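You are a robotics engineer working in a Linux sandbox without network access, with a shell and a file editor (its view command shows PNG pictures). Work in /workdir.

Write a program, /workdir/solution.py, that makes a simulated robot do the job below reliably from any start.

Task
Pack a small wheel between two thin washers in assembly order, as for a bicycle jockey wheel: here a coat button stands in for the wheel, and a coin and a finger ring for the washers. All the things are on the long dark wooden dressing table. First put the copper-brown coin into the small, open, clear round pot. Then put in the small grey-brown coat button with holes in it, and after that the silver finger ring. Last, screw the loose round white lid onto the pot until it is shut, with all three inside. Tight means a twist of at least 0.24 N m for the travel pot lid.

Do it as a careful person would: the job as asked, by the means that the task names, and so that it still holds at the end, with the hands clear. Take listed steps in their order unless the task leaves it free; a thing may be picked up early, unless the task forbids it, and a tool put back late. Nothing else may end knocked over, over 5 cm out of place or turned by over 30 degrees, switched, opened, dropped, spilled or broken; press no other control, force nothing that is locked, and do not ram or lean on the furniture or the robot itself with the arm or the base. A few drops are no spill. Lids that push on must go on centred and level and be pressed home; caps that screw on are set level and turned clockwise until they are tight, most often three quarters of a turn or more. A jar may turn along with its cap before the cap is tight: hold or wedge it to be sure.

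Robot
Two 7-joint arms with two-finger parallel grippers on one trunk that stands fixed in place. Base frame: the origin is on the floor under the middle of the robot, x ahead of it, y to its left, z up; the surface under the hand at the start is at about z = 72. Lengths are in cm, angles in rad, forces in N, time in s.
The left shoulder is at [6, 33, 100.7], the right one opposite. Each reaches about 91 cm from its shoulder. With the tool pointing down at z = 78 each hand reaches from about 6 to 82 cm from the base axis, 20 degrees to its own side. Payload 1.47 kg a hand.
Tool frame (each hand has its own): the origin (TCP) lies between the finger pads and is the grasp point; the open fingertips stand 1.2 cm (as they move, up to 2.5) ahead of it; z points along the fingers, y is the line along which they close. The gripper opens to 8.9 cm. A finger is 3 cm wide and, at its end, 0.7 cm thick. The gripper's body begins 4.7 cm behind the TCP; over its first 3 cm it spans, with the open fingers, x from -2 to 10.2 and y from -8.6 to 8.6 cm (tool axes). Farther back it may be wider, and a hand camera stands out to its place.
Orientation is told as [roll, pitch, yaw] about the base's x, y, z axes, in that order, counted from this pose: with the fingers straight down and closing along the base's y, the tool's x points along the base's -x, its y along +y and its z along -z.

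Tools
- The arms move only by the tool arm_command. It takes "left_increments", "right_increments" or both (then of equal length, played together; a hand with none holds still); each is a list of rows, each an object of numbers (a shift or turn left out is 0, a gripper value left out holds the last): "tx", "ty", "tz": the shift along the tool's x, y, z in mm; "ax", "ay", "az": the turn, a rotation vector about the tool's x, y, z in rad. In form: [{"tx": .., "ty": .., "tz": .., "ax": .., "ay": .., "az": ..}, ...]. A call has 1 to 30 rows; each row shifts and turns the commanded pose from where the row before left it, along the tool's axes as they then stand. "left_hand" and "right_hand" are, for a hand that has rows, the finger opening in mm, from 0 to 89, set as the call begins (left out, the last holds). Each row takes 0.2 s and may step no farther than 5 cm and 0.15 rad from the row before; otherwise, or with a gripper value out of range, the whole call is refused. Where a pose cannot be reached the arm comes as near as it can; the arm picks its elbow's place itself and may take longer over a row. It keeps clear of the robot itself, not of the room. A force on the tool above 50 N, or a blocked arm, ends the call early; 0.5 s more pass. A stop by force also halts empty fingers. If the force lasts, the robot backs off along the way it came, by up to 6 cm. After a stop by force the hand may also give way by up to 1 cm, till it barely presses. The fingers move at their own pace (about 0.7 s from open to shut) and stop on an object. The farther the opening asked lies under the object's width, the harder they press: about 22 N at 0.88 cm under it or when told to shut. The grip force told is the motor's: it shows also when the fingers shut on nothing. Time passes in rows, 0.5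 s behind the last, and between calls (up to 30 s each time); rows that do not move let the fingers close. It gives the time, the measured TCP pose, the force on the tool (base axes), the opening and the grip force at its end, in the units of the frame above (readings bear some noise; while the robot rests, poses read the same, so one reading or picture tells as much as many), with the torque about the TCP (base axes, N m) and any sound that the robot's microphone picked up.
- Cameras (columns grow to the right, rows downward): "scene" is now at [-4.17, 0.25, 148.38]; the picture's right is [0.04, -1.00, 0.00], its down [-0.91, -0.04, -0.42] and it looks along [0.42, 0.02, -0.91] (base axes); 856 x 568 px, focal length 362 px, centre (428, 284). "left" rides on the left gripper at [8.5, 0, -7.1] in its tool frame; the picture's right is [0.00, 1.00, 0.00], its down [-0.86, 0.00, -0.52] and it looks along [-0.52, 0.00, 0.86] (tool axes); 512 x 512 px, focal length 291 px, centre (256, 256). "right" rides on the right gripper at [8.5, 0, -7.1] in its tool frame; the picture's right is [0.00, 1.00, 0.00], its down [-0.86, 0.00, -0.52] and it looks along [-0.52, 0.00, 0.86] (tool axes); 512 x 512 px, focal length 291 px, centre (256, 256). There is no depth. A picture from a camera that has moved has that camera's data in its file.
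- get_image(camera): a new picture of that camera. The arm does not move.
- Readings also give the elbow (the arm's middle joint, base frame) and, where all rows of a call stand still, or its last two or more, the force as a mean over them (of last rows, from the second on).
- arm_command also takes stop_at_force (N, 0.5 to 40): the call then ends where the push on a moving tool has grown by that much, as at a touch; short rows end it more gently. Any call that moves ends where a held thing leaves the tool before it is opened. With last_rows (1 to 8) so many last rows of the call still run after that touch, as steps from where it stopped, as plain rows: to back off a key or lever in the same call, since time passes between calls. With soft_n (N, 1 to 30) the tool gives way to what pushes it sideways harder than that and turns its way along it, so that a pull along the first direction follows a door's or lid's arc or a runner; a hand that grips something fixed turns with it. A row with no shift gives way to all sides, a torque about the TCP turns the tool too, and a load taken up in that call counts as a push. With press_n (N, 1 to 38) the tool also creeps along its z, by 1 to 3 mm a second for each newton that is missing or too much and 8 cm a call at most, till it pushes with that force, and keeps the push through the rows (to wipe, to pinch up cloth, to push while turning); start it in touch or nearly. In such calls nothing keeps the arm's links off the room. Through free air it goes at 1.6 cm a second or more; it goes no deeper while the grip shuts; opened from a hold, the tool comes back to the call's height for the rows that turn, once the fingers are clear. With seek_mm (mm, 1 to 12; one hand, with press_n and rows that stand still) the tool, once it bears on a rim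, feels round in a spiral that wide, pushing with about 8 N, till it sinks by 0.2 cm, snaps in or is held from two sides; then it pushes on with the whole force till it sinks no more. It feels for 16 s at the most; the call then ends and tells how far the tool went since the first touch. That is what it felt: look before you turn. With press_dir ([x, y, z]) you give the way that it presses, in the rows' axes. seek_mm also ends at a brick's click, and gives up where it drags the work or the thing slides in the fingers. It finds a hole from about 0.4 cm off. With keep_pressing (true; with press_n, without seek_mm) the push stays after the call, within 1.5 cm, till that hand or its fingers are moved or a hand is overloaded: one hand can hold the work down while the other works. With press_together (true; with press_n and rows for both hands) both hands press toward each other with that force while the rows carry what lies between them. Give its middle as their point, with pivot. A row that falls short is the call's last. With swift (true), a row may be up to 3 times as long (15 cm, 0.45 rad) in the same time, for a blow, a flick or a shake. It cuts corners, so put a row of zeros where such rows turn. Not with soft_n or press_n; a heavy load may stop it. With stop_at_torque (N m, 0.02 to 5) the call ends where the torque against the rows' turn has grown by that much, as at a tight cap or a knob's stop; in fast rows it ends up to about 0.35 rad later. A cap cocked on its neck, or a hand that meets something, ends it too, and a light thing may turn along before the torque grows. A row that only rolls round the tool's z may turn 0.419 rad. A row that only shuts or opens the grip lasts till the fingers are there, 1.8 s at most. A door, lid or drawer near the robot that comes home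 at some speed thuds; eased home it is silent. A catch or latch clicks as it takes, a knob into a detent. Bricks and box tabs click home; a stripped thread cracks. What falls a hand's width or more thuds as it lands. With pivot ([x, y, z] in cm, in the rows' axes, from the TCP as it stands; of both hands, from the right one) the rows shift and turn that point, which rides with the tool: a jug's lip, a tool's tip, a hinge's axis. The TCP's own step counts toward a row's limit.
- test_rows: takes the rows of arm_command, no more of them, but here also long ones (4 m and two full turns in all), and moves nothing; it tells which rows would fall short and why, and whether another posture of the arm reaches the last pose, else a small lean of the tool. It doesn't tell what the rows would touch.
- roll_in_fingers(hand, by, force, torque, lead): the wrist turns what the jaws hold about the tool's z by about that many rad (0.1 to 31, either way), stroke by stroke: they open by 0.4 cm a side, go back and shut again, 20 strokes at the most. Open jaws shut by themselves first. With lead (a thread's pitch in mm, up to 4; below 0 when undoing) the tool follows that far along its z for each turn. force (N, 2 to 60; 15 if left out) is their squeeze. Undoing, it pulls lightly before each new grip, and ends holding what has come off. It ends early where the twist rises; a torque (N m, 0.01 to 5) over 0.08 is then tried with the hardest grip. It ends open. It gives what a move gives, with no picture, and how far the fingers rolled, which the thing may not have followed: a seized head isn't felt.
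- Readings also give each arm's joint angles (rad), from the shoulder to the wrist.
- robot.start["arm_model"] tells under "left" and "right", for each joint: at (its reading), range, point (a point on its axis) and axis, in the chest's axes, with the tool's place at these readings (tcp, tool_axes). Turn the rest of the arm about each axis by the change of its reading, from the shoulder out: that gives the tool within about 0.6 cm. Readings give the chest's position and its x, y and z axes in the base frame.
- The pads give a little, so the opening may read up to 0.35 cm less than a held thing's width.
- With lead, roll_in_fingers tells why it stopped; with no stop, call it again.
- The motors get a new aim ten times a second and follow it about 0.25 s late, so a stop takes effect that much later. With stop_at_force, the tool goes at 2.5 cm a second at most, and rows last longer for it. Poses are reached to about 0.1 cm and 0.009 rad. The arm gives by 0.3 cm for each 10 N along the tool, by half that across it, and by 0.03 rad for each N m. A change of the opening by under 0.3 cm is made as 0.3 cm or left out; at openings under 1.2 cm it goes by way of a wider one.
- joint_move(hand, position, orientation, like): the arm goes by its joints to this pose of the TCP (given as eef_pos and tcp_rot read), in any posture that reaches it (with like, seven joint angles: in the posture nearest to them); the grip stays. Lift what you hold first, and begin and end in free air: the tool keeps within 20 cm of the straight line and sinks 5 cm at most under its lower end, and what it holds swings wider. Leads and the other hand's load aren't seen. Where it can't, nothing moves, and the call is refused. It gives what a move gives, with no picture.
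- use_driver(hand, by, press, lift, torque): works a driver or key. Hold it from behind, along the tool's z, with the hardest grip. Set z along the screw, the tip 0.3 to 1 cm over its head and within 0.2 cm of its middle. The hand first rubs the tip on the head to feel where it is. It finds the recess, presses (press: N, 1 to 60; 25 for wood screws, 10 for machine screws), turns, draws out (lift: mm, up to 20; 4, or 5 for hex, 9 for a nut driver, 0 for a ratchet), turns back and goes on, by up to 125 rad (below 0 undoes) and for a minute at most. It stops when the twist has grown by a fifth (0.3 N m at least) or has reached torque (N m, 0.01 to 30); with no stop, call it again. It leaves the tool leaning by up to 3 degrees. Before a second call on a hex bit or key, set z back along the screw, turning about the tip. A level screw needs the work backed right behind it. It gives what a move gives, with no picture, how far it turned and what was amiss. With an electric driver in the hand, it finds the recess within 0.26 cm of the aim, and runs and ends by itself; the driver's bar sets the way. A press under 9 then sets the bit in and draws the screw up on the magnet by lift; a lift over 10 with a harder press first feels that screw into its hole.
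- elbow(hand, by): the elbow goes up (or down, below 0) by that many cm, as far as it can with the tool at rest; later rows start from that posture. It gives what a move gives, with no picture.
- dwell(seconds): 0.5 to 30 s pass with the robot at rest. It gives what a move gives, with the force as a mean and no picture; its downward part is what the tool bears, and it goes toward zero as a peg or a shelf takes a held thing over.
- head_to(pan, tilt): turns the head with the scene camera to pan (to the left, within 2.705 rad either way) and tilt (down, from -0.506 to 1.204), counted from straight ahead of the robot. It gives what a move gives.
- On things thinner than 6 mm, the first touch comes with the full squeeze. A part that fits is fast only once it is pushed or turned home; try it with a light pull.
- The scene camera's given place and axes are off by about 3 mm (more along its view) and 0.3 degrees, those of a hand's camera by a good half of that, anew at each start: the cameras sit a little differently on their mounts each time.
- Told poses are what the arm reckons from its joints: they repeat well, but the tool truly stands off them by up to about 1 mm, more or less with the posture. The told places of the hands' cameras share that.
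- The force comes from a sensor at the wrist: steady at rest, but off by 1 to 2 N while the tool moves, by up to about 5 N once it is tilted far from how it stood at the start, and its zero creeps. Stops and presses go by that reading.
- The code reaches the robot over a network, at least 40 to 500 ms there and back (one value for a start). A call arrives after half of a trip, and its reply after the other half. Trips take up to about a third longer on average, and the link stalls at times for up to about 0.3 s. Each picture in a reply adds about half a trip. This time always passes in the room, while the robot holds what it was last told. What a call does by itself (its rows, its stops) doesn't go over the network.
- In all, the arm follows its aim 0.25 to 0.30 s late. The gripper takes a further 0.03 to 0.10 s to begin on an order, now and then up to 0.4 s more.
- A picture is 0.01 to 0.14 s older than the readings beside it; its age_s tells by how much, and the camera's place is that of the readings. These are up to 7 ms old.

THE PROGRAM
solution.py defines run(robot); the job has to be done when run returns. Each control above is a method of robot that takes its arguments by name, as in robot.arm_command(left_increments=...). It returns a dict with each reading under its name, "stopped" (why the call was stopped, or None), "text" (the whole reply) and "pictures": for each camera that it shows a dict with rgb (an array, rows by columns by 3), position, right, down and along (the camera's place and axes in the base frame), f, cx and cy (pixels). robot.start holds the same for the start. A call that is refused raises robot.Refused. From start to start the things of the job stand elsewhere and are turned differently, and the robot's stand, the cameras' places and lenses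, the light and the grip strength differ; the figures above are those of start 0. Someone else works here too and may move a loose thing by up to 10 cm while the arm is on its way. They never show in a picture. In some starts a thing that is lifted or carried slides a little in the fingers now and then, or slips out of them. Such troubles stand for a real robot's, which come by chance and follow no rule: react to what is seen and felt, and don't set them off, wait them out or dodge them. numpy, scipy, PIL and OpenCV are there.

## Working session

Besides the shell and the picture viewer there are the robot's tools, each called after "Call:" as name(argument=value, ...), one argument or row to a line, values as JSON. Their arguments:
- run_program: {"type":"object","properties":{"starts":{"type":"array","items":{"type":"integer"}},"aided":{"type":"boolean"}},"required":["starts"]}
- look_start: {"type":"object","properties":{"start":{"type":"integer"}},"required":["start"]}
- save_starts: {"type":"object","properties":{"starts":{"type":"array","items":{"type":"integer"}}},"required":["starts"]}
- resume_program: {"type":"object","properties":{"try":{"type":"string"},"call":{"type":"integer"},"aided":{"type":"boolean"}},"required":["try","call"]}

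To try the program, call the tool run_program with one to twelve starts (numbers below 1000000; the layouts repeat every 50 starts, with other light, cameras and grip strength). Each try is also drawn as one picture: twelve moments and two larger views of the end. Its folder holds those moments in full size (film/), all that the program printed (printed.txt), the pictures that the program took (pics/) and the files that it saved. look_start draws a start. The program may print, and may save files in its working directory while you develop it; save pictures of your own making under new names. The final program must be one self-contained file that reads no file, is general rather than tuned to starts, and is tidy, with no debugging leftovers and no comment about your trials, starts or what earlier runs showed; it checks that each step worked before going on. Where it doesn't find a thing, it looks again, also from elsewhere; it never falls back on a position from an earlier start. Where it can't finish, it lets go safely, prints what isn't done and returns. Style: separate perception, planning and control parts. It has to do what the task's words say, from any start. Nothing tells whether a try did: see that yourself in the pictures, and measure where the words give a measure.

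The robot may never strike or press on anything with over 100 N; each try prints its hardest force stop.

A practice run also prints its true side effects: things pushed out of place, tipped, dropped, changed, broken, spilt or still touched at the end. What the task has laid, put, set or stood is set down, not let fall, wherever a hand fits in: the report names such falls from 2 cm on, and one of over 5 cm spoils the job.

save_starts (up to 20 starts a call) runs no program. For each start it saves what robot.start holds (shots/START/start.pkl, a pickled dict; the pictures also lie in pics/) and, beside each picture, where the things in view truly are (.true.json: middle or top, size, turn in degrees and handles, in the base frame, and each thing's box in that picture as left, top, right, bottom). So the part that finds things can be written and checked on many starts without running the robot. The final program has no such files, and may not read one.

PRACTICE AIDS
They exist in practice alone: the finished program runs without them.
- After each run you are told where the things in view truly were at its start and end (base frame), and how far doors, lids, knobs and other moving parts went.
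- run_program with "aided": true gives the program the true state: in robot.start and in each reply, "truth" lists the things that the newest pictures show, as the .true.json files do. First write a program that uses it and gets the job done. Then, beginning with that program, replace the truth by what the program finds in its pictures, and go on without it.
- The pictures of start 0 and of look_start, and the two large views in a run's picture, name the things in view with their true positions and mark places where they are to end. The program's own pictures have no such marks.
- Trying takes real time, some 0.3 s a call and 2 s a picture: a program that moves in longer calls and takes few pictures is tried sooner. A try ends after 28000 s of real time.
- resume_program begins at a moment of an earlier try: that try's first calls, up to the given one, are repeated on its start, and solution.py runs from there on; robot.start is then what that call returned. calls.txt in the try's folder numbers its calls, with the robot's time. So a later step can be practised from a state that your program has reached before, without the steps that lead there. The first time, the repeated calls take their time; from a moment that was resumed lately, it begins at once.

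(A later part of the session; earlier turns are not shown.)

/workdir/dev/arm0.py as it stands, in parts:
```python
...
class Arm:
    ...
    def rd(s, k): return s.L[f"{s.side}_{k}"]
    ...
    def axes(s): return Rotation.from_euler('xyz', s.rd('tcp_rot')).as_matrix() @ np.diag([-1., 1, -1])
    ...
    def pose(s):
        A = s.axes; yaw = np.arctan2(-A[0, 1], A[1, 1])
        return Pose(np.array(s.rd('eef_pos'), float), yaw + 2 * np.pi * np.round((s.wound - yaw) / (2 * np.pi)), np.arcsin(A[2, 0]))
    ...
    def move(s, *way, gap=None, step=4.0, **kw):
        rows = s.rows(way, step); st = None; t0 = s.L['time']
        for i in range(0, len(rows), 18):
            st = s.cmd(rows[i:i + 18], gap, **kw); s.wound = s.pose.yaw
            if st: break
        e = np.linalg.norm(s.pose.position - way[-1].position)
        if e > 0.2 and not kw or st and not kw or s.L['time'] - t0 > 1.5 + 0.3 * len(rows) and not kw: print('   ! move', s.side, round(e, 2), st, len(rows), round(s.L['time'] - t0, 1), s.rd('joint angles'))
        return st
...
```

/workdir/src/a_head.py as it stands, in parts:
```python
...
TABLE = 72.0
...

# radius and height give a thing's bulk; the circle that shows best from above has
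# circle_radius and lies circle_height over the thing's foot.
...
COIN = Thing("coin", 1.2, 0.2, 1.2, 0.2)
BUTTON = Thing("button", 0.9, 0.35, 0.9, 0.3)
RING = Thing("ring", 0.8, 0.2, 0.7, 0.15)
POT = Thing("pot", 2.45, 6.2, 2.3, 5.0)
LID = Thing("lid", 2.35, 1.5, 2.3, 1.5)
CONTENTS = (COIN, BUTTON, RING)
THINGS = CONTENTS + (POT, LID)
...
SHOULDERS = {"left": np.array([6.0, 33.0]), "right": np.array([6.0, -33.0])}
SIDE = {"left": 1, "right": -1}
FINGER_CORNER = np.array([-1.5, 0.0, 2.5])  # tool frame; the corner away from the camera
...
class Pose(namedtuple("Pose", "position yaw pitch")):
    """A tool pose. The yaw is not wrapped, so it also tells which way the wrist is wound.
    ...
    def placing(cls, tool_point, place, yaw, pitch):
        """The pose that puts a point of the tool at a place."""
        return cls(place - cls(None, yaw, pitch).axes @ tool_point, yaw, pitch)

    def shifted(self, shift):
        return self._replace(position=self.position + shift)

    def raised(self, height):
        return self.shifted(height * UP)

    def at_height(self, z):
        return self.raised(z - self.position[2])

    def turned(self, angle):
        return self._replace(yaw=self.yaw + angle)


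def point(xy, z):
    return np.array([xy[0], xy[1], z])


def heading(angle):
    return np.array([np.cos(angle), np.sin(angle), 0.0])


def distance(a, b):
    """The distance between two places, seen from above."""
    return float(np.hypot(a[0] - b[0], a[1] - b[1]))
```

```bash
cd /workdir
cat > dev/data.py <<'EOF'
import json, glob, numpy as np, cv2, os
NAMES = {'coin': 'coin', 'coat button': 'button', 'finger ring': 'ring', 'travel pot': 'pot', 'travel pot lid': 'lid'}
def load(path):
    d = json.load(open(path + '.json'))
    if 'truth' not in d: d['truth'] = json.load(open(path + '.true.json'))['things']
    d['rgb'] = cv2.imread(path + '.png')[..., ::-1].copy(); d['path'] = path
    d['T'] = {NAMES[t['name']]: t for t in d['truth'] if t['name'] in NAMES}
    return d
def starts(): return [p[:-4] for s in sorted(os.listdir('shots'), key=int) for p in sorted(glob.glob(f'shots/{s}/pics/000_*.png')) if 'scene' not in p]
def runs(pat='*', tag='*'): return [p[:-4] for p in sorted(glob.glob(f'runs/{pat}/v[0-9]*_{tag}.png'))]
def top(d, xy, z, half, n):
    g = np.linspace(-half, half, n); X, Y = np.meshgrid(g, g)
    P = np.stack([xy[0] - Y, xy[1] - X, np.full_like(X, z)], -1) - d['position']; w = P @ np.array(d['along'])
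    u = d['cx'] - .5 + d['f'] * (P @ np.array(d['right'])) / w; v = d['cy'] - .5 + d['f'] * (P @ np.array(d['down'])) / w
    return cv2.remap(d['rgb'], u.astype('f4'), v.astype('f4'), cv2.INTER_CUBIC)
def sheet(name, ims, cols):
    ims = list(ims) + [np.zeros_like(ims[0])] * (-len(ims) % cols)
    cv2.imwrite(name, np.vstack([np.hstack(ims[i:i + cols]) for i in range(0, len(ims), cols)])[..., ::-1])
EOF
python3 - <<'EOF'
import sys; sys.path.insert(0,'dev')
from data import *
D=[load(p) for p in starts()]
ims=[]
for n,z,h in (('coin',72.2,2.5),('button',72.3,2.5),('ring',72.15,2.5),('pot',77,5),('lid',73.5,5)):
    l=[top(d,d['T'][n]['centre'],z,h,90) for d in D if n in d['T']]
    l=l[::max(1,len(l)//40)][:40]; ims+=l+[np.zeros_like(l[0])]*(40-len(l))
sheet('/tmp/m.png',ims,20)
EOF
```

```text
(no output)
```

View /tmp/m.png

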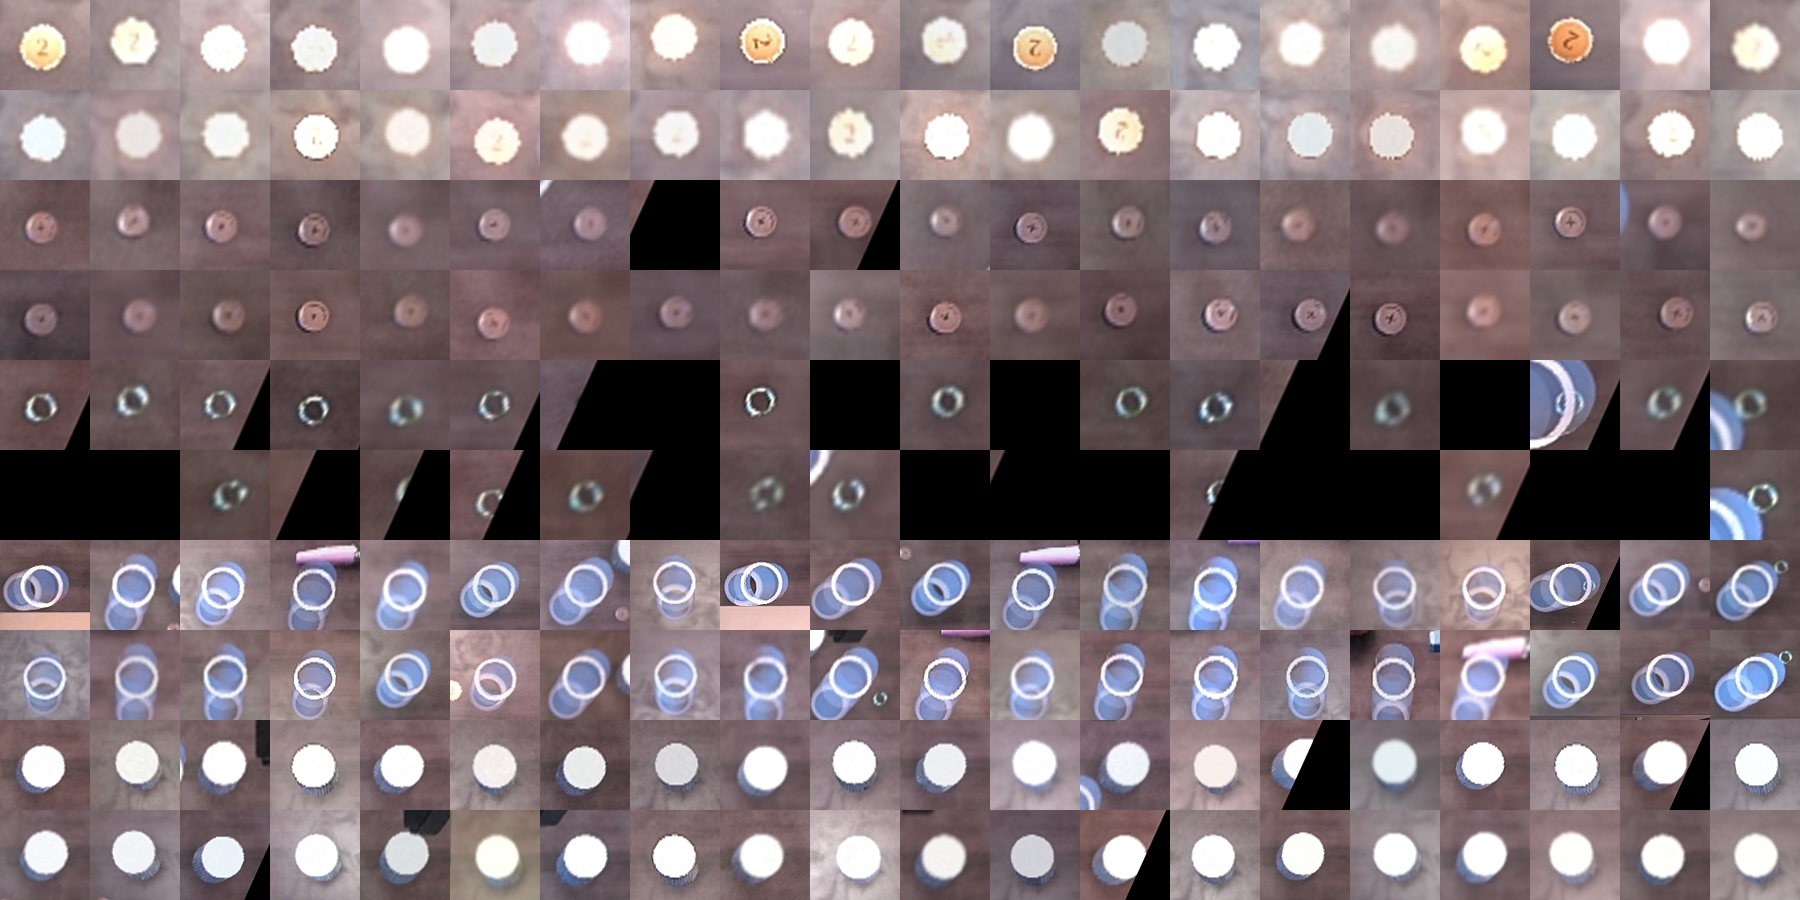

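```bash
cd /workdir; cat > dev/x4.py <<'EOF'
def run(robot):
    L = dict(robot.start); T = {}; n = [0]
    names = {'coin': COIN, 'coat button': BUTTON, 'finger ring': RING, 'travel pot': POT, 'travel pot lid': LID}
    def tr(th):
        for t in L.get('truth') or []:
            if t['name'] in names:
                k = names[t['name']]
                if k in T and distance(T[k]['centre'], t['centre']) > 0.4: print('MOVED', k.name, T[k]['centre'], t['centre'], L['time'])
                T[k] = t
        return np.array(T[th]['centre'])
    def look(a, tag):
        rep = robot.get_image(camera=a.side); L.update(rep); p = rep['pictures'][a.side]; tr(COIN)
        nm = f"v{n[0]:02d}_{tag}"; n[0] += 1
        cv2.imwrite(nm + '.png', p['rgb'][..., ::-1])
        d = {k: (np.array(v).tolist()) for k, v in p.items() if k != 'rgb'}; d['truth'] = [t for t in rep['truth'] if t['name'] in names]; d['tcp'] = a.pose.position.tolist(); d['axes'] = a.axes.tolist(); d['gap'] = a.rd('finger_gap'); d['side'] = a.side
        json.dump(d, open(nm + '.json', 'w'))
    tr(COIN)
    A = {h: Arm(robot, L, h) for h in ('left', 'right')}; left, right = A['left'], A['right']
    def phi(a, xy): d = xy[:2] - SHOULDERS[a.side]; return np.arctan2(d[1], d[0])
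    def nat(a, xy): return phi(a, xy) + SIDE[a.side] * np.pi
    def jm(a, P, like=None):
        s = SIDE[a.side]; f = phi(a, P.position)
        like = like or [-s * f, 0.5, 0, 2.2, 0, 1 - 2 * P.pitch, s * (P.yaw - f) - np.pi]
        rpy = Rotation.from_matrix(P.axes @ np.diag([-1., 1, -1])).as_euler('xyz')
        try: L.update(robot.joint_move(hand=a.side, position=P.position.tolist(), orientation=rpy.tolist(), like=[float(x) for x in like])); a.wound = P.yaw
        except robot.Refused as e: print('REFUSED', a.side, P, e); return False
        return True
    def park(a): xy = np.array([48., SIDE[a.side] * 37]); jm(a, Pose(point(xy, 94), nat(a, xy), 0.55))
    def calib(a, th):
        c = tr(th); P = Pose(point(c, 84.5), phi(a, c) + SIDE[a.side] * 0.7, 0.)
        jm(a, P.at_height(90)); a.move(P); look(a, 'cal0_' + th.name)
        P = P.turned(SIDE[a.side] * 1.6); a.move(P); look(a, 'cal1_' + th.name)
        a.move(P.shifted(P.axes[:, 0] * -7)); look(a, 'cal2_' + th.name); a.move(a.pose.at_height(90))
    def visit(a, th):
        c = tr(th); G = Pose.placing(FINGER_CORNER, point(c, TABLE), nat(a, c), 0.8)
        jm(a, G.raised(16)); look(a, 'high_' + th.name); c = tr(th); G = Pose.placing(FINGER_CORNER, point(c, TABLE), nat(a, c), 0.8)
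        low = 2 if distance(c, tr(POT)) > 13 else 8
        a.move(G.raised(low), gap=5); look(a, 'low_' + th.name); a.move(G.raised(16), gap=8.9)
    for a in (right, left): xy = np.array([52., SIDE[a.side] * 17]); jm(a, Pose(point(xy, 92), nat(a, xy), 0.55)); look(a, 'survey')
    park(right); calib(left, COIN); visit(left, COIN); park(left)
    calib(right, BUTTON); visit(right, BUTTON); visit(right, RING)
    c = tr(LID); jm(right, Pose(point(c, 90), -4.45, 0.)); right.move(Pose(point(c, 83), -4.45, 0.)); look(right, 'lidV')
    print('end', L['time'])
EOF
sed -i 's/^        if e > 0.2 and not kw.*$/        if e > 0.3 and not kw or st and not kw: print("   ! move", s.side, round(e, 2), st, s.rd("joint angles"))/' dev/arm0.py
cat src/a_head.py dev/arm0.py dev/x4.py > solution.py; python3 -c "import solution"
```

```text
(no output)
```

Call:
run_program(
  starts=[50,51,57,58,60,67,75,79],
  aided=true,
)

```text
start 50: the program ran to its end; ended at 53 s after 40 calls; force stops 0; side effects: none; picture: runs/018_start50/film.png
truly, at the start (base frame, cm): coin middle [47.0, 18.0, 72.1], turned -90.0 degrees; travel pot middle [40.4, -5.1, 75.1], turned -92.0 degrees; coat button middle [49.0, -6.9, 72.2], turned 59.0 degrees; finger ring middle [48.2, -18.9, 72.1], turned 26.0 degrees; toner cap middle [68.8, -21.6, 84.4], turned -40.0 degrees; travel pot lid middle [55.0, -8.0, 72.7], turned -90.0 degrees; toner bottle middle [68.8, -21.6, 79.0], turned -40.0 degrees; coral lip tint cap middle [70.0, -13.7, 80.4], turned -78.0 degrees; sun cream tube middle [71.2, -18.1, 77.9], turned 105.0 degrees; eye cream jar lid middle [70.6, -26.3, 76.2], turned -90.0 degrees; baby oil cap middle [77.4, -26.7, 83.7], turned -82.0 degrees; violet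 perfume cap middle [74.0, -21.3, 78.8], turned -40.0 degrees; powder brush middle [67.3, 3.3, 73.2], turned -32.0 degrees
truly, at the end (base frame, cm): coin middle [47.0, 18.0, 72.1], turned -90.0 degrees; travel pot middle [40.4, -5.1, 75.1], turned -92.0 degrees; coat button middle [49.0, -6.9, 72.2], turned 59.0 degrees; finger ring middle [48.2, -18.9, 72.1], turned 26.0 degrees; travel pot lid middle [55.0, -8.0, 72.7], turned -90.0 degrees; coral lip tint middle [70.0, -13.7, 75.8], turned -78.0 degrees; powder brush middle [67.3, 3.3, 73.2], turned -32.0 degrees; toner cap middle [68.8, -21.6, 84.4], turned -40.0 degrees; sun cream tube middle [71.2, -18.1, 77.9], turned 105.0 degrees; toner bottle middle [68.8, -21.6, 79.0], turned -40.0 degrees; sun cream tube cap middle [71.2, -18.1, 73.3], turned 105.0 degrees; hair brush middle [73.5, 3.0, 73.2], turned -86.0 degrees; violet perfume cap middle [74.0, -21.3, 78.8], turned -40.0 degrees; eye cream jar lid middle [70.6, -26.3, 76.2], turned -90.0 degrees; eye cream jar middle [70.6, -26.3, 74.5], turned -90.0 degrees; cosmetics tray middle [76.2, -25.5, 74.6], turned -90.0 degrees
truly, parts that move: powder compact lid turns from 0 (shut) to 110 (open) degrees: -0 at the start, -0 to -0 on the way, -0 at the end; television power button slides from 0 (shut) to 2 (open) mm: -0 at the start, -0 to -0 on the way, -0 at the end; top chest drawer slides from 0 (shut) to 328 (open) mm: 0 at the start, 0 to 0 on the way, 0 at the end; channel down button slides from 0 (shut) to 2 (open) mm: -0 at the start, -0 to -0 on the way, -0 at the end
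end 53.1

start 51: the program ran to its end; ended at 57 s after 40 calls; force stops 0; side effects: none; picture: runs/018_start51/film.png
truly, at the start (base frame, cm): coin middle [57.0, 18.0, 72.1], turned -90.0 degrees; travel pot middle [61.5, 0.2, 75.1], turned -32.0 degrees; coat button middle [59.7, -6.2, 72.2], turned -79.0 degrees; finger ring middle [56.6, -15.8, 72.1], turned -32.0 degrees; travel pot lid middle [65.0, -8.0, 72.7], turned -90.0 degrees; toner cap middle [78.8, -21.6, 84.4], turned -40.0 degrees
truly, at the end (base frame, cm): coin middle [57.0, 18.0, 72.1], turned -90.0 degrees; travel pot middle [61.5, 0.2, 75.1], turned -32.0 degrees; coat button middle [59.7, -6.2, 72.2], turned -79.0 degrees; finger ring middle [56.6, -15.8, 72.1], turned -32.0 degrees; travel pot lid middle [65.0, -8.0, 72.7], turned -90.0 degrees; coral lip tint middle [80.0, -13.7, 75.8], turned -78.0 degrees; powder brush middle [77.3, 3.3, 73.2], turned -32.0 degrees; toner cap middle [78.8, -21.6, 84.4], turned -40.0 degrees; sun cream tube middle [81.2, -18.1, 77.9], turned 105.0 degrees; toner bottle middle [78.8, -21.6, 79.0], turned -40.0 degrees; sun cream tube cap middle [81.2, -18.1, 73.3], turned 105.0 degrees; hair brush middle [83.5, 3.0, 73.2], turned -86.0 degrees; violet perfume middle [84.0, -21.3, 75.9], turned -40.0 degrees; eye cream jar lid middle [80.6, -26.3, 76.2], turned -90.0 degrees; eye cream jar middle [80.6, -26.3, 74.5], turned -90.0 degrees; powder tub lid middle [91.4, -18.5, 76.4], turned -55.0 degrees
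truly, parts that move: top chest drawer slides from 0 (shut) to 328 (open) mm: 0 at the start, 0 to 0 on the way, 0 at the end; television power button slides from 0 (shut) to 2 (open) mm: -0 at the start, -0 to -0 on the way, -0 at the end; powder compact lid turns from 0 (shut) to 110 (open) degrees: -0 at the start, -0 to -0 on the way, -0 at the end; hair dryer switch slides from 0 (shut) to 14 (open) mm: -0 at the start, -0 to -0 on the way, -0 at the end; middle chest drawer slides from 0 (shut) to 328 (open) mm: 0 at the start, 0 to 0 on the way, 0 at the end
end 56.9

start 57: the program ran to its end; ended at 53 s after 40 calls; force stops 0; side effects: none; picture: runs/018_start57/film.png
truly, at the start (base frame, cm): coin middle [53.8, 19.6, 72.1], turned -153.0 degrees; travel pot middle [54.2, 28.0, 75.1], turned -53.0 degrees; coat button middle [50.2, -6.4, 72.2], turned 76.0 degrees; finger ring middle [52.0, -17.0, 72.1], turned -90.0 degrees; travel pot lid middle [60.0, -8.0, 72.7], turned -90.0 degrees; toner cap middle [73.8, -21.6, 84.4], turned -40.0 degrees; coral lip tint cap middle [75.0, -13.7, 80.4], turned -78.0 degrees; toner bottle middle [73.8, -21.6, 79.0], turned -40.0 degrees; sun cream tube middle [76.2, -18.1, 77.9], turned 105.0 degrees; coral lip tint middle [75.0, -13.7, 75.8], turned -78.0 degrees; serum cap middle [80.7, -14.3, 81.0], turned -160.0 degrees; violet perfume cap middle [79.0, -21.3, 78.8], turned -40.0 degrees; powder brush middle [72.3, 3.3, 73.2], turned -32.0 degrees; eye cream jar lid middle [75.6, -26.3, 76.2], turned -90.0 degrees
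truly, at the end (base frame, cm): coin middle [53.8, 19.6, 72.1], turned -153.0 degrees; travel pot middle [54.2, 28.0, 75.1], turned -53.0 degrees; coat button middle [50.2, -6.4, 72.2], turned 76.0 degrees; finger ring middle [52.0, -17.0, 72.1], turned -90.0 degrees; travel pot lid middle [60.0, -8.0, 72.7], turned -90.0 degrees; coral lip tint middle [75.0, -13.7, 75.8], turned -78.0 degrees; powder brush middle [72.3, 3.3, 73.2], turned -32.0 degrees; toner cap middle [73.8, -21.6, 84.4], turned -40.0 degrees; sun cream tube middle [76.2, -18.1, 77.9], turned 105.0 degrees; toner bottle middle [73.8, -21.6, 79.0], turned -40.0 degrees; sun cream tube cap middle [76.2, -18.1, 73.3], turned 105.0 degrees; hair brush middle [78.5, 3.0, 73.2], turned -86.0 degrees; eye cream jar lid middle [75.6, -26.3, 76.2], turned -90.0 degrees; eye cream jar middle [75.6, -26.3, 74.5], turned -90.0 degrees; cosmetics tray middle [81.2, -25.5, 74.6], turned -90.0 degrees; top chest drawer middle [61.2, 8.9, 58.8], slid to 0.0 (shut 0.0, open 32.8)
truly, parts that move: television power button slides from 0 (shut) to 2 (open) mm: -0 at the start, -0 to -0 on the way, -0 at the end; powder compact lid turns from 0 (shut) to 110 (open) degrees: -0 at the start, -0 to -0 on the way, -0 at the end; top chest drawer slides from 0 (shut) to 328 (open) mm: 0 at the start, 0 to 0 on the way, 0 at the end; hair dryer switch slides from 0 (shut) to 14 (open) mm: -0 at the start, -0 to -0 on the way, -0 at the end
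end 52.5

start 58: the program ran to its end; ended at 48 s after 40 calls; force stops 0; side effects: none; picture: runs/018_start58/film.png
truly, at the start (base frame, cm): coin middle [51.6, 11.9, 72.1], turned -166.0 degrees; travel pot middle [45.2, -11.1, 75.1], turned 67.0 degrees; coat button middle [52.2, -11.6, 72.2], turned 99.0 degrees; finger ring middle [52.8, -20.1, 72.1], turned 108.0 degrees; toner cap middle [73.8, -26.6, 84.4], turned -40.0 degrees; toner bottle middle [73.8, -26.6, 79.0], turned -40.0 degrees; baby oil cap middle [82.4, -31.7, 83.7], turned -82.0 degrees; coral lip tint cap middle [75.0, -18.7, 80.4], turned -78.0 degrees; eye cream jar lid middle [75.6, -31.3, 76.2], turned -90.0 degrees; sun cream tube middle [76.2, -23.1, 77.9], turned 105.0 degrees; violet perfume cap middle [79.0, -26.3, 78.8], turned -40.0 degrees; eye cream jar middle [75.6, -31.3, 74.5], turned -90.0 degrees; serum cap middle [80.7, -19.3, 81.0], turned -160.0 degrees; powder compact lid middle [76.4, -38.7, 73.9], turned to -0.0 degrees (shut 0.0, open 110.0); coral lip tint middle [75.0, -18.7, 75.8], turned -78.0 degrees; travel pot lid middle [60.0, -13.0, 72.7], turned -90.0 degrees
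truly, at the end (base frame, cm): coin middle [51.6, 11.9, 72.1], turned -166.0 degrees; travel pot middle [45.2, -11.1, 75.1], turned 67.0 degrees; coat button middle [52.2, -11.6, 72.2], turned 99.0 degrees; finger ring middle [52.8, -20.1, 72.1], turned 108.0 degrees; travel pot lid middle [60.0, -13.0, 72.7], turned -90.0 degrees; coral lip tint middle [75.0, -18.7, 75.8], turned -78.0 degrees; powder brush middle [72.3, -1.7, 73.2], turned -32.0 degrees; toner cap middle [73.8, -26.6, 84.4], turned -40.0 degrees; sun cream tube middle [76.2, -23.1, 77.9], turned 105.0 degrees; toner bottle middle [73.8, -26.6, 79.0], turned -40.0 degrees; sun cream tube cap middle [76.2, -23.1, 73.3], turned 105.0 degrees; hair brush middle [78.5, -2.0, 73.2], turned -86.0 degrees; violet perfume middle [79.0, -26.3, 75.9], turned -40.0 degrees; eye cream jar lid middle [75.6, -31.3, 76.2], turned -90.0 degrees; eye cream jar middle [75.6, -31.3, 74.5], turned -90.0 degrees; powder tub lid middle [86.4, -23.5, 76.4], turned -55.0 degrees
truly, parts that move: powder compact lid turns from 0 (shut) to 110 (open) degrees: -0 at the start, -0 to -0 on the way, -0 at the end; top chest drawer slides from 0 (shut) to 328 (open) mm: 0 at the start, 0 to 0 on the way, 0 at the end; channel down button slides from 0 (shut) to 2 (open) mm: -0 at the start, -0 to -0 on the way, -0 at the end
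end 47.5

start 60: the program ran to its end; ended at 48 s after 40 calls; force stops 0; side effects: none; picture: runs/018_start60/film.png
truly, at the start (base frame, cm): coin middle [47.3, 12.3, 72.1], turned 23.0 degrees; travel pot middle [44.2, -11.9, 75.1], turned -70.0 degrees; coat button middle [49.6, -8.8, 72.2], turned 97.0 degrees; finger ring middle [47.8, -23.7, 72.1], turned -137.0 degrees; toner cap middle [68.8, -26.6, 84.4], turned -40.0 degrees; travel pot lid middle [55.0, -13.0, 72.7], turned -90.0 degrees; coral lip tint cap middle [70.0, -18.7, 80.4], turned -78.0 degrees; toner bottle middle [68.8, -26.6, 79.0], turned -40.0 degrees; sun cream tube middle [71.2, -23.1, 77.9], turned 105.0 degrees; powder brush middle [67.3, -1.7, 73.2], turned -32.0 degrees
truly, at the end (base frame, cm): coin middle [47.3, 12.3, 72.1], turned 23.0 degrees; travel pot middle [44.2, -11.9, 75.1], turned -70.0 degrees; coat button middle [49.6, -8.8, 72.2], turned 97.0 degrees; finger ring middle [47.8, -23.7, 72.1], turned -137.0 degrees; travel pot lid middle [55.0, -13.0, 72.7], turned -90.0 degrees; coral lip tint middle [70.0, -18.7, 75.8], turned -78.0 degrees; powder brush middle [67.3, -1.7, 73.2], turned -32.0 degrees; toner cap middle [68.8, -26.6, 84.4], turned -40.0 degrees; sun cream tube middle [71.2, -23.1, 77.9], turned 105.0 degrees; toner bottle middle [68.8, -26.6, 79.0], turned -40.0 degrees; sun cream tube cap middle [71.2, -23.1, 73.3], turned 105.0 degrees; hair brush middle [73.5, -2.0, 73.2], turned -86.0 degrees; eye cream jar lid middle [70.6, -31.3, 76.2], turned -90.0 degrees; eye cream jar middle [70.6, -31.3, 74.5], turned -90.0 degrees; cosmetics tray middle [76.2, -30.5, 74.6], turned -90.0 degrees; top chest drawer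 middle [56.2, 3.9, 58.8], slid to 0.0 (shut 0.0, open 32.8)
truly, parts that move: powder compact lid turns from 0 (shut) to 110 (open) degrees: -0 at the start, -0 to -0 on the way, -0 at the end; top chest drawer slides from 0 (shut) to 328 (open) mm: 0 at the start, 0 to 0 on the way, 0 at the end; channel down button slides from 0 (shut) to 2 (open) mm: -0 at the start, -0 to -0 on the way, -0 at the end
end 48.1

start 67: the program ran to its end; ended at 54 s after 40 calls; force stops 0; side effects: none; picture: runs/018_start67/film.png
truly, at the start (base frame, cm): coin middle [46.6, 14.1, 72.1], turned 61.0 degrees; travel pot middle [45.2, -17.6, 75.1], turned -77.0 degrees; coat button middle [46.9, -8.1, 72.2], turned -41.0 degrees; finger ring middle [46.2, -23.4, 72.1], turned -145.0 degrees; toner cap middle [68.8, -26.6, 84.4], turned -40.0 degrees; travel pot lid middle [55.0, -13.0, 72.7], turned -90.0 degrees; toner bottle middle [68.8, -26.6, 79.0], turned -40.0 degrees; coral lip tint cap middle [70.0, -18.7, 80.4], turned -78.0 degrees
truly, at the end (base frame, cm): coin middle [46.6, 14.1, 72.1], turned 61.0 degrees; travel pot middle [45.2, -17.6, 75.1], turned -77.0 degrees; coat button middle [46.9, -8.1, 72.2], turned -41.0 degrees; finger ring middle [46.2, -23.4, 72.1], turned -145.0 degrees; travel pot lid middle [55.0, -13.0, 72.7], turned -90.0 degrees; coral lip tint middle [70.0, -18.7, 75.8], turned -78.0 degrees; powder brush middle [67.3, -1.7, 73.2], turned -32.0 degrees; toner cap middle [68.8, -26.6, 84.4], turned -40.0 degrees; sun cream tube middle [71.2, -23.1, 77.9], turned 105.0 degrees; toner bottle middle [68.8, -26.6, 79.0], turned -40.0 degrees; hair brush middle [73.5, -2.0, 73.2], turned -86.0 degrees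; violet perfume middle [74.0, -26.3, 75.9], turned -40.0 degrees; eye cream jar lid middle [70.6, -31.3, 76.2], turned -90.0 degrees; eye cream jar middle [70.6, -31.3, 74.5], turned -90.0 degrees; cosmetics tray middle [76.2, -30.5, 74.6], turned -90.0 degrees; top chest drawer middle [56.2, 3.9, 58.8], slid to 0.0 (shut 0.0, open 32.8)
truly, parts that move: powder compact lid turns from 0 (shut) to 110 (open) degrees: -0 at the start, -0 to -0 on the way, -0 at the end; top chest drawer slides from 0 (shut) to 328 (open) mm: 0 at the start, 0 to 0 on the way, 0 at the end
end 53.5

start 75: the program ran to its end; ended at 54 s after 40 calls; force stops 0; side effects: none; picture: runs/018_start75/film.png
truly, at the start (base frame, cm): coin middle [47.0, 18.0, 72.1], turned -90.0 degrees; travel pot middle [46.8, 13.4, 75.1], turned -98.0 degrees; coat button middle [49.2, -5.3, 72.2], turned -106.0 degrees; finger ring middle [47.0, -17.0, 72.1], turned -90.0 degrees; toner cap middle [68.8, -21.6, 84.4], turned -40.0 degrees; travel pot lid middle [55.0, -8.0, 72.7], turned -90.0 degrees; coral lip tint cap middle [70.0, -13.7, 80.4], turned -78.0 degrees; toner bottle middle [68.8, -21.6, 79.0], turned -40.0 degrees; sun cream tube middle [71.2, -18.1, 77.9], turned 105.0 degrees; coral lip tint middle [70.0, -13.7, 75.8], turned -78.0 degrees; serum cap middle [75.7, -14.3, 81.0], turned -160.0 degrees; violet perfume cap middle [74.0, -21.3, 78.8], turned -40.0 degrees; eye cream jar lid middle [70.6, -26.3, 76.2], turned -90.0 degrees; baby oil cap middle [77.4, -26.7, 83.7], turned -82.0 degrees; powder brush middle [67.3, 3.3, 73.2], turned -32.0 degrees; sun cream tube cap middle [71.2, -18.1, 73.3], turned 105.0 degrees
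truly, at the end (base frame, cm): coin middle [47.0, 18.0, 72.1], turned -90.0 degrees; travel pot middle [46.8, 13.4, 75.1], turned -98.0 degrees; coat button middle [49.2, -5.3, 72.2], turned -106.0 degrees; finger ring middle [47.0, -17.0, 72.1], turned -90.0 degrees; travel pot lid middle [55.0, -8.0, 72.7], turned -90.0 degrees; coral lip tint middle [70.0, -13.7, 75.8], turned -78.0 degrees; powder brush middle [67.3, 3.3, 73.2], turned -32.0 degrees; toner cap middle [68.8, -21.6, 84.4], turned -40.0 degrees; sun cream tube middle [71.2, -18.1, 77.9], turned 105.0 degrees; toner bottle middle [68.8, -21.6, 79.0], turned -40.0 degrees; sun cream tube cap middle [71.2, -18.1, 73.3], turned 105.0 degrees; hair brush middle [73.5, 3.0, 73.2], turned -86.0 degrees; eye cream jar lid middle [70.6, -26.3, 76.2], turned -90.0 degrees; eye cream jar middle [70.6, -26.3, 74.5], turned -90.0 degrees; cosmetics tray middle [76.2, -25.5, 74.6], turned -90.0 degrees; top chest drawer middle [56.2, 8.9, 58.8], slid to 0.0 (shut 0.0, open 32.8)
truly, parts that move: powder compact lid turns from 0 (shut) to 110 (open) degrees: -0 at the start, -0 to -0 on the way, -0 at the end; television power button slides from 0 (shut) to 2 (open) mm: -0 at the start, -0 to -0 on the way, -0 at the end; top chest drawer slides from 0 (shut) to 328 (open) mm: 0 at the start, 0 to 0 on the way, 0 at the end
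end 54.0

start 79: the program ran to its end; ended at 52 s after 40 calls; force stops 0; side effects: none; picture: runs/018_start79/film.png
truly, at the start (base frame, cm): coin middle [57.0, 18.0, 72.1], turned -90.0 degrees; travel pot middle [57.1, -11.7, 75.1], turned 48.0 degrees; coat button middle [53.8, -3.3, 72.2], turned 99.0 degrees; finger ring middle [57.7, -18.2, 72.1], turned -172.0 degrees; travel pot lid middle [65.0, -8.0, 72.7], turned -90.0 degrees; toner cap middle [78.8, -21.6, 84.4], turned -40.0 degrees
truly, at the end (base frame, cm): coin middle [57.0, 18.0, 72.1], turned -90.0 degrees; travel pot middle [57.1, -11.7, 75.1], turned 48.0 degrees; coat button middle [53.8, -3.3, 72.2], turned 99.0 degrees; finger ring middle [57.7, -18.2, 72.1], turned -172.0 degrees; travel pot lid middle [65.0, -8.0, 72.7], turned -90.0 degrees; coral lip tint middle [80.0, -13.7, 75.8], turned -78.0 degrees; powder brush middle [77.3, 3.3, 73.2], turned -32.0 degrees; toner cap middle [78.8, -21.6, 84.4], turned -40.0 degrees; sun cream tube middle [81.2, -18.1, 77.9], turned 105.0 degrees; toner bottle middle [78.8, -21.6, 79.0], turned -40.0 degrees; sun cream tube cap middle [81.2, -18.1, 73.3], turned 105.0 degrees; hair brush middle [83.5, 3.0, 73.2], turned -86.0 degrees; eye cream jar lid middle [80.6, -26.3, 76.2], turned -90.0 degrees; eye cream jar middle [80.6, -26.3, 74.5], turned -90.0 degrees; powder tub lid middle [91.4, -18.5, 76.4], turned -55.0 degrees; cosmetics tray middle [86.2, -25.5, 74.6], turned -90.0 degrees
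truly, parts that move: top chest drawer slides from 0 (shut) to 328 (open) mm: 0 at the start, 0 to 0 on the way, 0 at the end; television power button slides from 0 (shut) to 2 (open) mm: -0 at the start, -0 to -0 on the way, -0 at the end; powder compact lid turns from 0 (shut) to 110 (open) degrees: -0 at the start, -0 to -0 on the way, -0 at the end; hair dryer switch slides from 0 (shut) to 14 (open) mm: -0 at the start, -0 to -0 on the way, -0 at the end; middle chest drawer slides from 0 (shut) to 328 (open) mm: 0 at the start, 0 to 0 on the way, 0 at the end
end 51.6
```

```bash
cd /workdir
python3 - <<'EOF'
import sys; sys.path.insert(0,'dev')
from data import *
ims=[]
S=[load(p) for p in runs('018*','survey')]
for n,z,h in (('coin',72.2,2),('button',72.3,2),('ring',72.15,2),('pot',77,4),('lid',73.5,4)):
    l=[top(d,d['T'][n]['centre'],z,h,110) for d in S if n in d['T']][:16]; ims+=l+[np.zeros_like(l[0])]*(16-len(l))
    if n in ('coin','button','ring'):
        l=[top(d,d['T'][n]['centre'],z,h,110) for t in ('high','low') for d in map(load,runs('018*',t+'_'+n))]
    elif n=='lid': l=[top(d,d['T'][n]['centre'],z,h,110) for d in map(load,runs('018*','lidV')+runs('015*','*lid*')) if n in d['T']][:16]
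    else: l=[top(d,d['T'][n]['centre'],z,h,110) for d in map(load,runs('015*','*pot*')+runs('015*','over*')+runs('015*','in_*')+runs('015*','preh*')) if n in d['T']][:16]
    ims+=l+[np.zeros_like(l[0])]*(16-len(l))
sheet('/tmp/m.png',ims,16)
EOF
```

```text
(no output)
```

View /tmp/m.png

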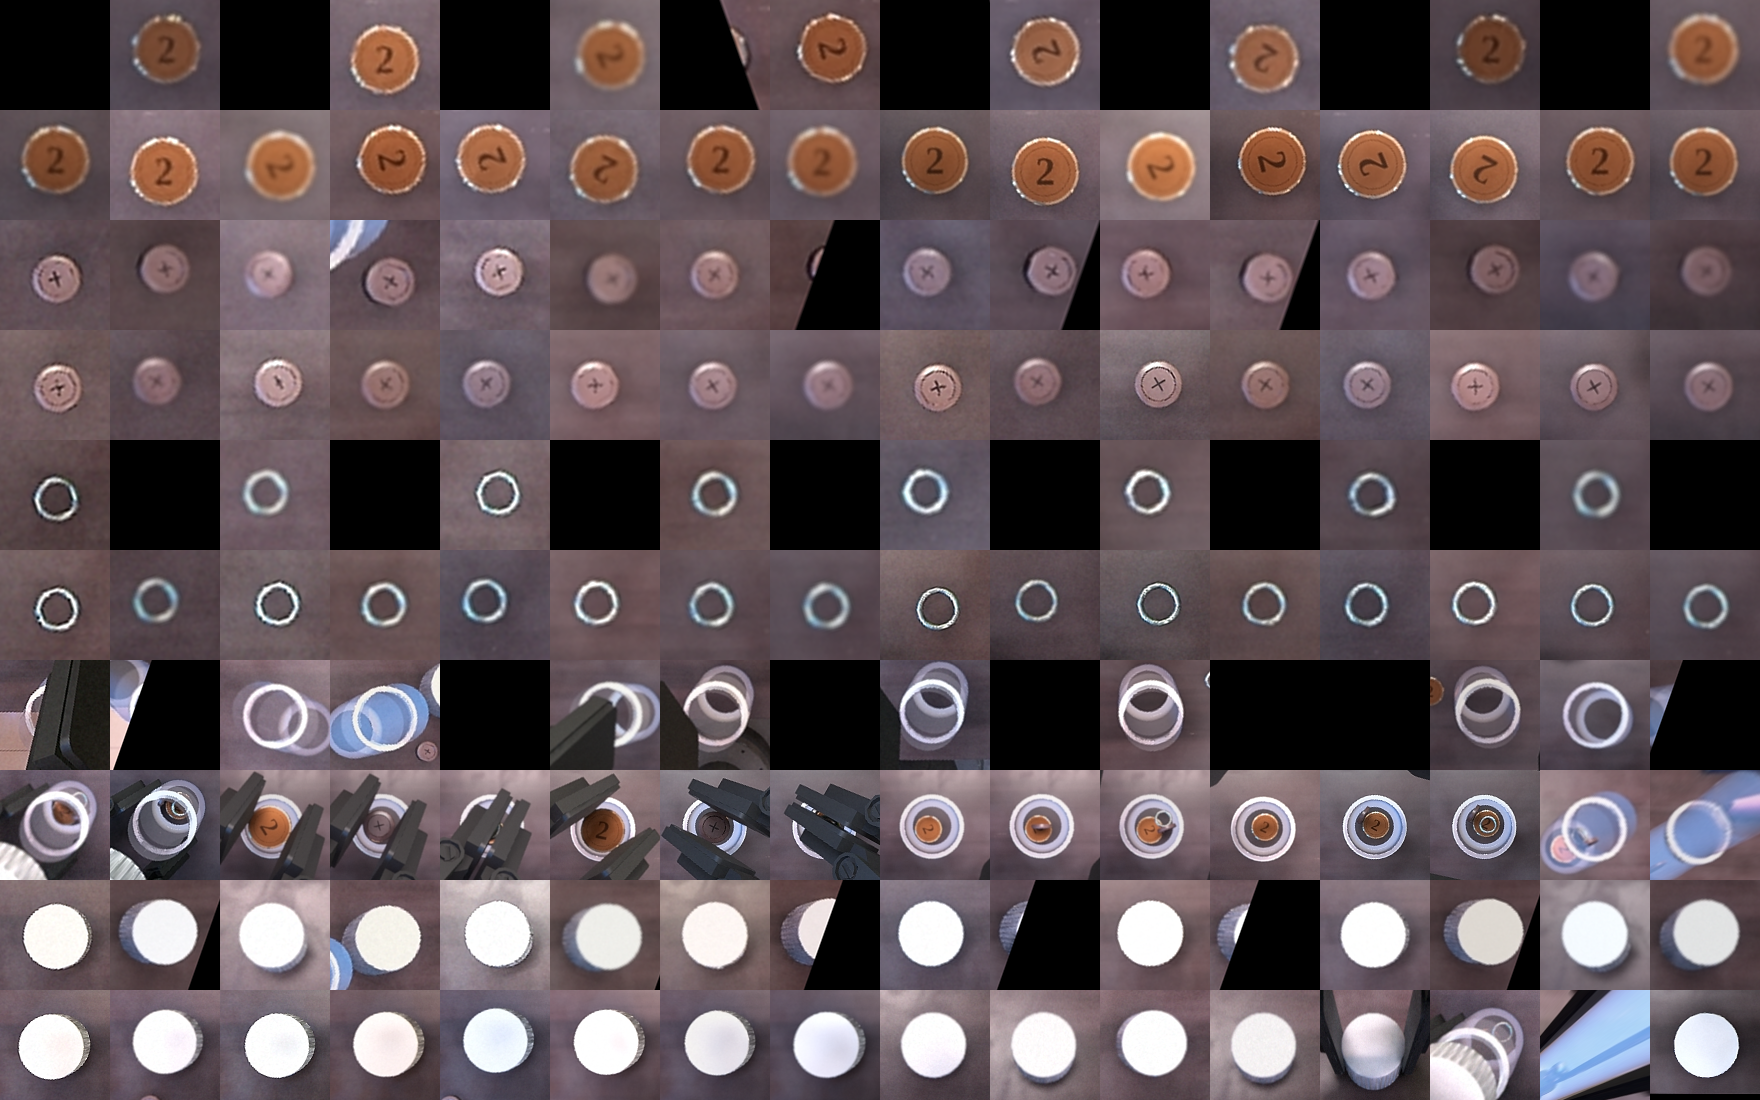

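```bash
cd /workdir; python3 - <<'EOF'
s=open('src/a_head.py').read()
i=s.index('# radius and height give'); j=s.index('CONTENTS =')
s=s[:i]+'''# From above each thing shows as a bright circle, filled ("disc") or not ("hoop"). Its height is
# counted from the thing's foot; contrast is the least step in log brightness that counts.
Circle = namedtuple("Circle", "shape radius height contrast")
Thing = namedtuple("Thing", "name radius height circle")
COIN = Thing("coin", 1.2, 0.2, Circle("disc", 1.22, 0.2, 0.1))
BUTTON = Thing("button", 0.9, 0.35, Circle("disc", 0.88, 0.3, 0.05))
RING = Thing("ring", 0.8, 0.2, Circle("hoop", 0.7, 0.15, 0.08))
POT = Thing("pot", 2.45, 6.2, Circle("hoop", 2.2, 5.0, 0.08))
LID = Thing("lid", 2.35, 1.5, Circle("disc", 2.33, 1.5, 0.15))
'''+s[j:]
open('src/a_head.py','w').write(s)
EOF
cat > src/b_sight.py <<'EOF'

# ======================================================================================
# Perception
# ======================================================================================

Sighting = namedtuple("Sighting", "place radius contrast share")


class View:
    """A picture and the place it was taken from."""

    def __init__(self, picture, correction=(0.0, 0.0, 0.0)):
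        self.origin = np.array(picture["position"], float) + correction
        self.axes = np.array([picture["right"], picture["down"], picture["along"]], float)
        self.focal = picture["f"]
        self.centre = np.array([picture["cx"], picture["cy"]]) - 0.5
        self.image = np.log(np.asarray(picture["rgb"], np.float32) + 20)

    def sample(self, x, y, z):
        """The log colours at a grid of points; NaN outside the picture."""
        offsets = np.stack(np.broadcast_arrays(x, y, z), -1) - self.origin
        seen = offsets @ self.axes.T
        pixels = self.centre + self.focal * seen[..., :2] / np.maximum(seen[..., 2:], 1e-3)
        pixels = np.clip(pixels, -9, 9999).astype(np.float32)
        return cv2.remap(self.image, pixels, None, cv2.INTER_LINEAR, borderValue=(np.nan,) * 3)

    def polar(self, place, z, radii, spokes=48):
        """The log colours along spokes round a place, as [spoke, radius, colour]."""
        angles = np.arange(spokes)[:, None] * 2 * np.pi / spokes
        return self.sample(place[0] + radii * np.cos(angles), place[1] + radii * np.sin(angles), z)


def brightness(colours):
    return colours[..., :2].mean(-1)


def rim_contrast(circle, brightness_at):
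    """How well a spoke fits the circle, given its brightness as a function of the radius."""
    r, step = circle.radius, 0.17 + 0.07 * circle.radius
    if circle.shape == "disc":
        return np.minimum(brightness_at(r - step), brightness_at(r / 2)) - brightness_at(r + step)
    return brightness_at(r) - np.maximum(brightness_at(r - 1.3 * step), brightness_at(r + 1.3 * step))


def circle_candidates(view, circle, z, near, within, hidden):
    """The places where such a circle may lie; a share of it may be hidden."""
    cell = min(circle.radius / 9, 0.15)
    border = int(1.7 * circle.radius / cell)
    steps = np.arange(-int(within / cell) - border, int(within / cell) + border + 1) * cell
    top = brightness(view.sample(near[0] + steps[:, None], near[1] + steps[None, :], z))
    top = cv2.GaussianBlur(top, (3, 3), 0.7)
    size = len(steps) - 2 * border

    def spoke(angle):
        def brightness_at(radius):
            i, j = border + np.rint(radius / cell * heading(angle)[:2]).astype(int)
            return top[i:i + size, j:j + size]
        return np.nan_to_num(rim_contrast(circle, brightness_at), nan=0.0)

    spokes = np.array([spoke(angle) for angle in np.arange(16) * np.pi / 8])
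    score = np.partition(spokes, int(16 * hidden), axis=0)[int(16 * hidden)]
    peaks = np.argwhere((score > circle.contrast / 2) & (score == ndimage.maximum_filter(score, 9)))
    peaks = sorted(peaks, key=lambda peak: -score[tuple(peak)])[:30]
    return [np.asarray(near[:2]) + steps[border + peak] for peak in peaks]


def fit_circle(view, circle, z, place):
    """Find the rim on each spoke and fit a circle to the spokes that agree."""
    step = 0.02
    radii = circle.radius + np.arange(-30, 31) * step
    for _ in range(3):
        spokes = brightness(view.polar(place, z, radii))
        if circle.shape == "disc":
            response = -ndimage.gaussian_filter1d(np.exp(spokes), 0.07 / step, order=1, mode="nearest")
        else:
            response = -ndimage.gaussian_filter1d(np.exp(spokes), (0.06 + 0.04 * circle.radius) / step, order=2,
                                                  mode="nearest")
        response = np.nan_to_num(response, nan=0.0) * np.exp(-0.5 * ((radii - circle.radius) / 0.4) ** 2)
        rim = radii[response.argmax(1)]
        clear = response.max(1) > 0.25 * np.quantile(response.max(1), 0.75)
        if clear.sum() < 12:
            return None
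        angles = np.arange(len(rim)) * 2 * np.pi / len(rim)
        model = np.stack([np.cos(angles), np.sin(angles), np.ones_like(angles)], 1)
        fit = np.array([0.0, 0.0, np.median(rim[clear])])
        for tolerance in (0.2, 0.1, 0.06, 0.06):
            weight = clear / (1 + ((rim - model @ fit) / tolerance) ** 2)
            fit = np.linalg.lstsq(model * weight[:, None], rim * weight, rcond=None)[0]
        place = place + fit[:2]
    on_rim = clear & (abs(rim - model @ fit) < 0.1)
    if not on_rim.any():
        return None
    contrast = rim_contrast(circle, lambda radius: brightness(view.polar(place, z, np.array([radius])))[:, 0])
    return Sighting(place, fit[2], np.median(np.nan_to_num(contrast[on_rim])), on_rim.mean())
EOF
cat > dev/ev1.py <<'EOF'
import sys, time; sys.path.insert(0,'dev')
from data import *
exec(open('src/a_head.py').read()+open('src/b_sight.py').read())
np.set_printoptions(precision=2,suppress=True,linewidth=200)
def feats(v,th,s,z):
    c=th.circle
    inner=v.polar(s.place,z,np.linspace(.15,.65,6)*c.radius); out=v.polar(s.place,z,c.radius+np.linspace(.5,1.6,8))
    i=np.nanmedian(inner,(0,1)); o=np.nanmedian(out,(0,1)); rim=np.nanmedian(v.polar(s.place,z,np.array([c.radius])),(0,1))
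    rough=np.nanquantile(np.abs(out-o).max(-1),.6)
    return [s.radius,s.contrast,s.share,(i-o)[:2].mean(),(i-o)[0]-(i-o)[2],(rim-o)[1]-(rim-o)[0],rough,o[0]-o[1],o[0]-o[2],o[:2].mean(),rim[:2].mean()]
import pickle,warnings; warnings.simplefilter('ignore')
R={t.name:[[],[],[]] for t in THINGS}; t0=time.time(); P=runs('018*')+runs('015*')+starts()[::2]
for p in P:
    d=load(p); v=View(d)
    if v.axes[2,2]>-.7 or 'hold' in p or '_l' in p[-3:]: continue
    for th in THINGS:
        z=TABLE+th.circle.height; t=d['T'].get(th.name); hit=False
        for c in circle_candidates(v,th.circle,z,v.origin,30,.25):
            s=fit_circle(v,th.circle,z,c)
            if s is None: continue
            good=t is not None and distance(s.place,t['centre'])<.7 and t['foot_top_z'][0]<72.1
            R[th.name][0 if good else 1].append((p,s.place,feats(v,th,s,z))); hit|=good
        if t and not hit and t['foot_top_z'][0]<72.1 and not np.isnan(v.polar(t['centre'],z,np.array([th.radius*1.3]))).any(): R[th.name][2].append((p,t['centre']))
pickle.dump(R,open('/tmp/R.pkl','wb')); print((time.time()-t0)/len(P))
print('radius contrast share inner warm green rough oRG oRB oL rimL')
for n,(g,b,m) in R.items():
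    G=np.array([x[2] for x in g]); print(n,len(g),len(b),'missed',len(m)); print(np.nanquantile(G,[0,.03,.5,.97,1],axis=0))
ims=[top(load(p),c,TABLE+th.circle.height,4,90) for th in THINGS for p,c in R[th.name][2][:40]]; sheet('/tmp/m.png',ims,20)
EOF
python3 dev/ev1.py
```

```text
0.4415703067239725
radius contrast share inner warm green rough oRG oRB oL rimL
coin 97 2313 missed 17
[[ 1.18  0.1   0.67  0.08 -0.15 -0.1   0.03  0.03 -0.03  4.49  4.54]
 [ 1.2   0.13  0.81  0.09 -0.12 -0.07  0.04  0.07 -0.01  4.56  4.58]
 [ 1.25  0.24  1.    0.2   0.62  0.01  0.07  0.12  0.07  4.95  5.31]
 [ 1.28  0.54  1.    0.57  0.74  0.07  0.17  0.18  0.16  5.3   5.54]
 [ 1.29  0.59  1.    0.61  0.76  0.12  0.18  0.2   0.21  5.37  5.58]]
button 126 5993 missed 20
[[ 0.59  0.03  0.44  0.1  -0.08 -0.1   0.03  0.04 -0.13  4.42  4.52]
 [ 0.71  0.2   0.78  0.26  0.02 -0.05  0.03  0.08 -0.05  4.51  4.58]
 [ 0.86  0.33  1.    0.32  0.07 -0.02  0.05  0.16  0.1   4.72  4.8 ]
 [ 0.88  0.47  1.    0.42  0.12  0.    0.17  0.21  0.21  4.93  4.98]
 [ 0.89  0.61  1.    0.78  0.13  0.07  0.41  0.24  0.24  4.98  5.05]]
ring 77 27 missed 20
[[ 0.66  0.08  0.85 -0.24 -0.16  0.02  0.04 -0.14 -0.41  4.48  4.64]
 [ 0.67  0.28  0.91 -0.2  -0.09  0.11  0.04  0.05 -0.06  4.51  5.02]
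 [ 0.69  0.7   1.   -0.1  -0.02  0.2   0.07  0.16  0.11  4.65  5.3 ]
 [ 0.7   0.81  1.   -0.02  0.    0.27  0.16  0.21  0.22  4.87  5.5 ]
 [ 0.7   0.83  1.    0.12  0.02  0.29  0.56  0.22  0.23  5.04  5.52]]
pot 91 1 missed 34
[[ 2.05  0.19  0.65 -0.34 -0.7   0.01  0.08 -0.02 -0.17  4.33  5.29]
 [ 2.13  0.21  0.74 -0.16 -0.57  0.04  0.09  0.02 -0.05  4.48  5.36]
 [ 2.18  0.49  1.    0.12 -0.18  0.12  0.19  0.13  0.07  4.8   5.57]
 [ 2.21  0.71  1.    0.37  0.44  0.19  0.5   0.2   0.18  5.15  5.62]
 [ 2.22  0.73  1.    0.4   0.47  0.23  0.61  0.23  0.19  5.28  5.62]]
lid 128 614 missed 17
[[ 2.24  0.23  0.25  0.04 -0.23  0.02  0.09  0.   -0.09  4.27  4.19]
 [ 2.33  0.46  0.77  0.47 -0.2   0.04  0.09  0.05 -0.04  4.47  5.28]
 [ 2.37  0.74  1.    0.8  -0.1   0.13  0.15  0.14  0.11  4.8   5.47]
 [ 2.41  0.97  1.    1.02  0.01  0.19  0.26  0.21  0.21  5.14  5.6 ]
 [ 2.42  1.12  1.    1.16  0.05  0.21  0.58  0.24  0.25  5.21  5.62]]
```

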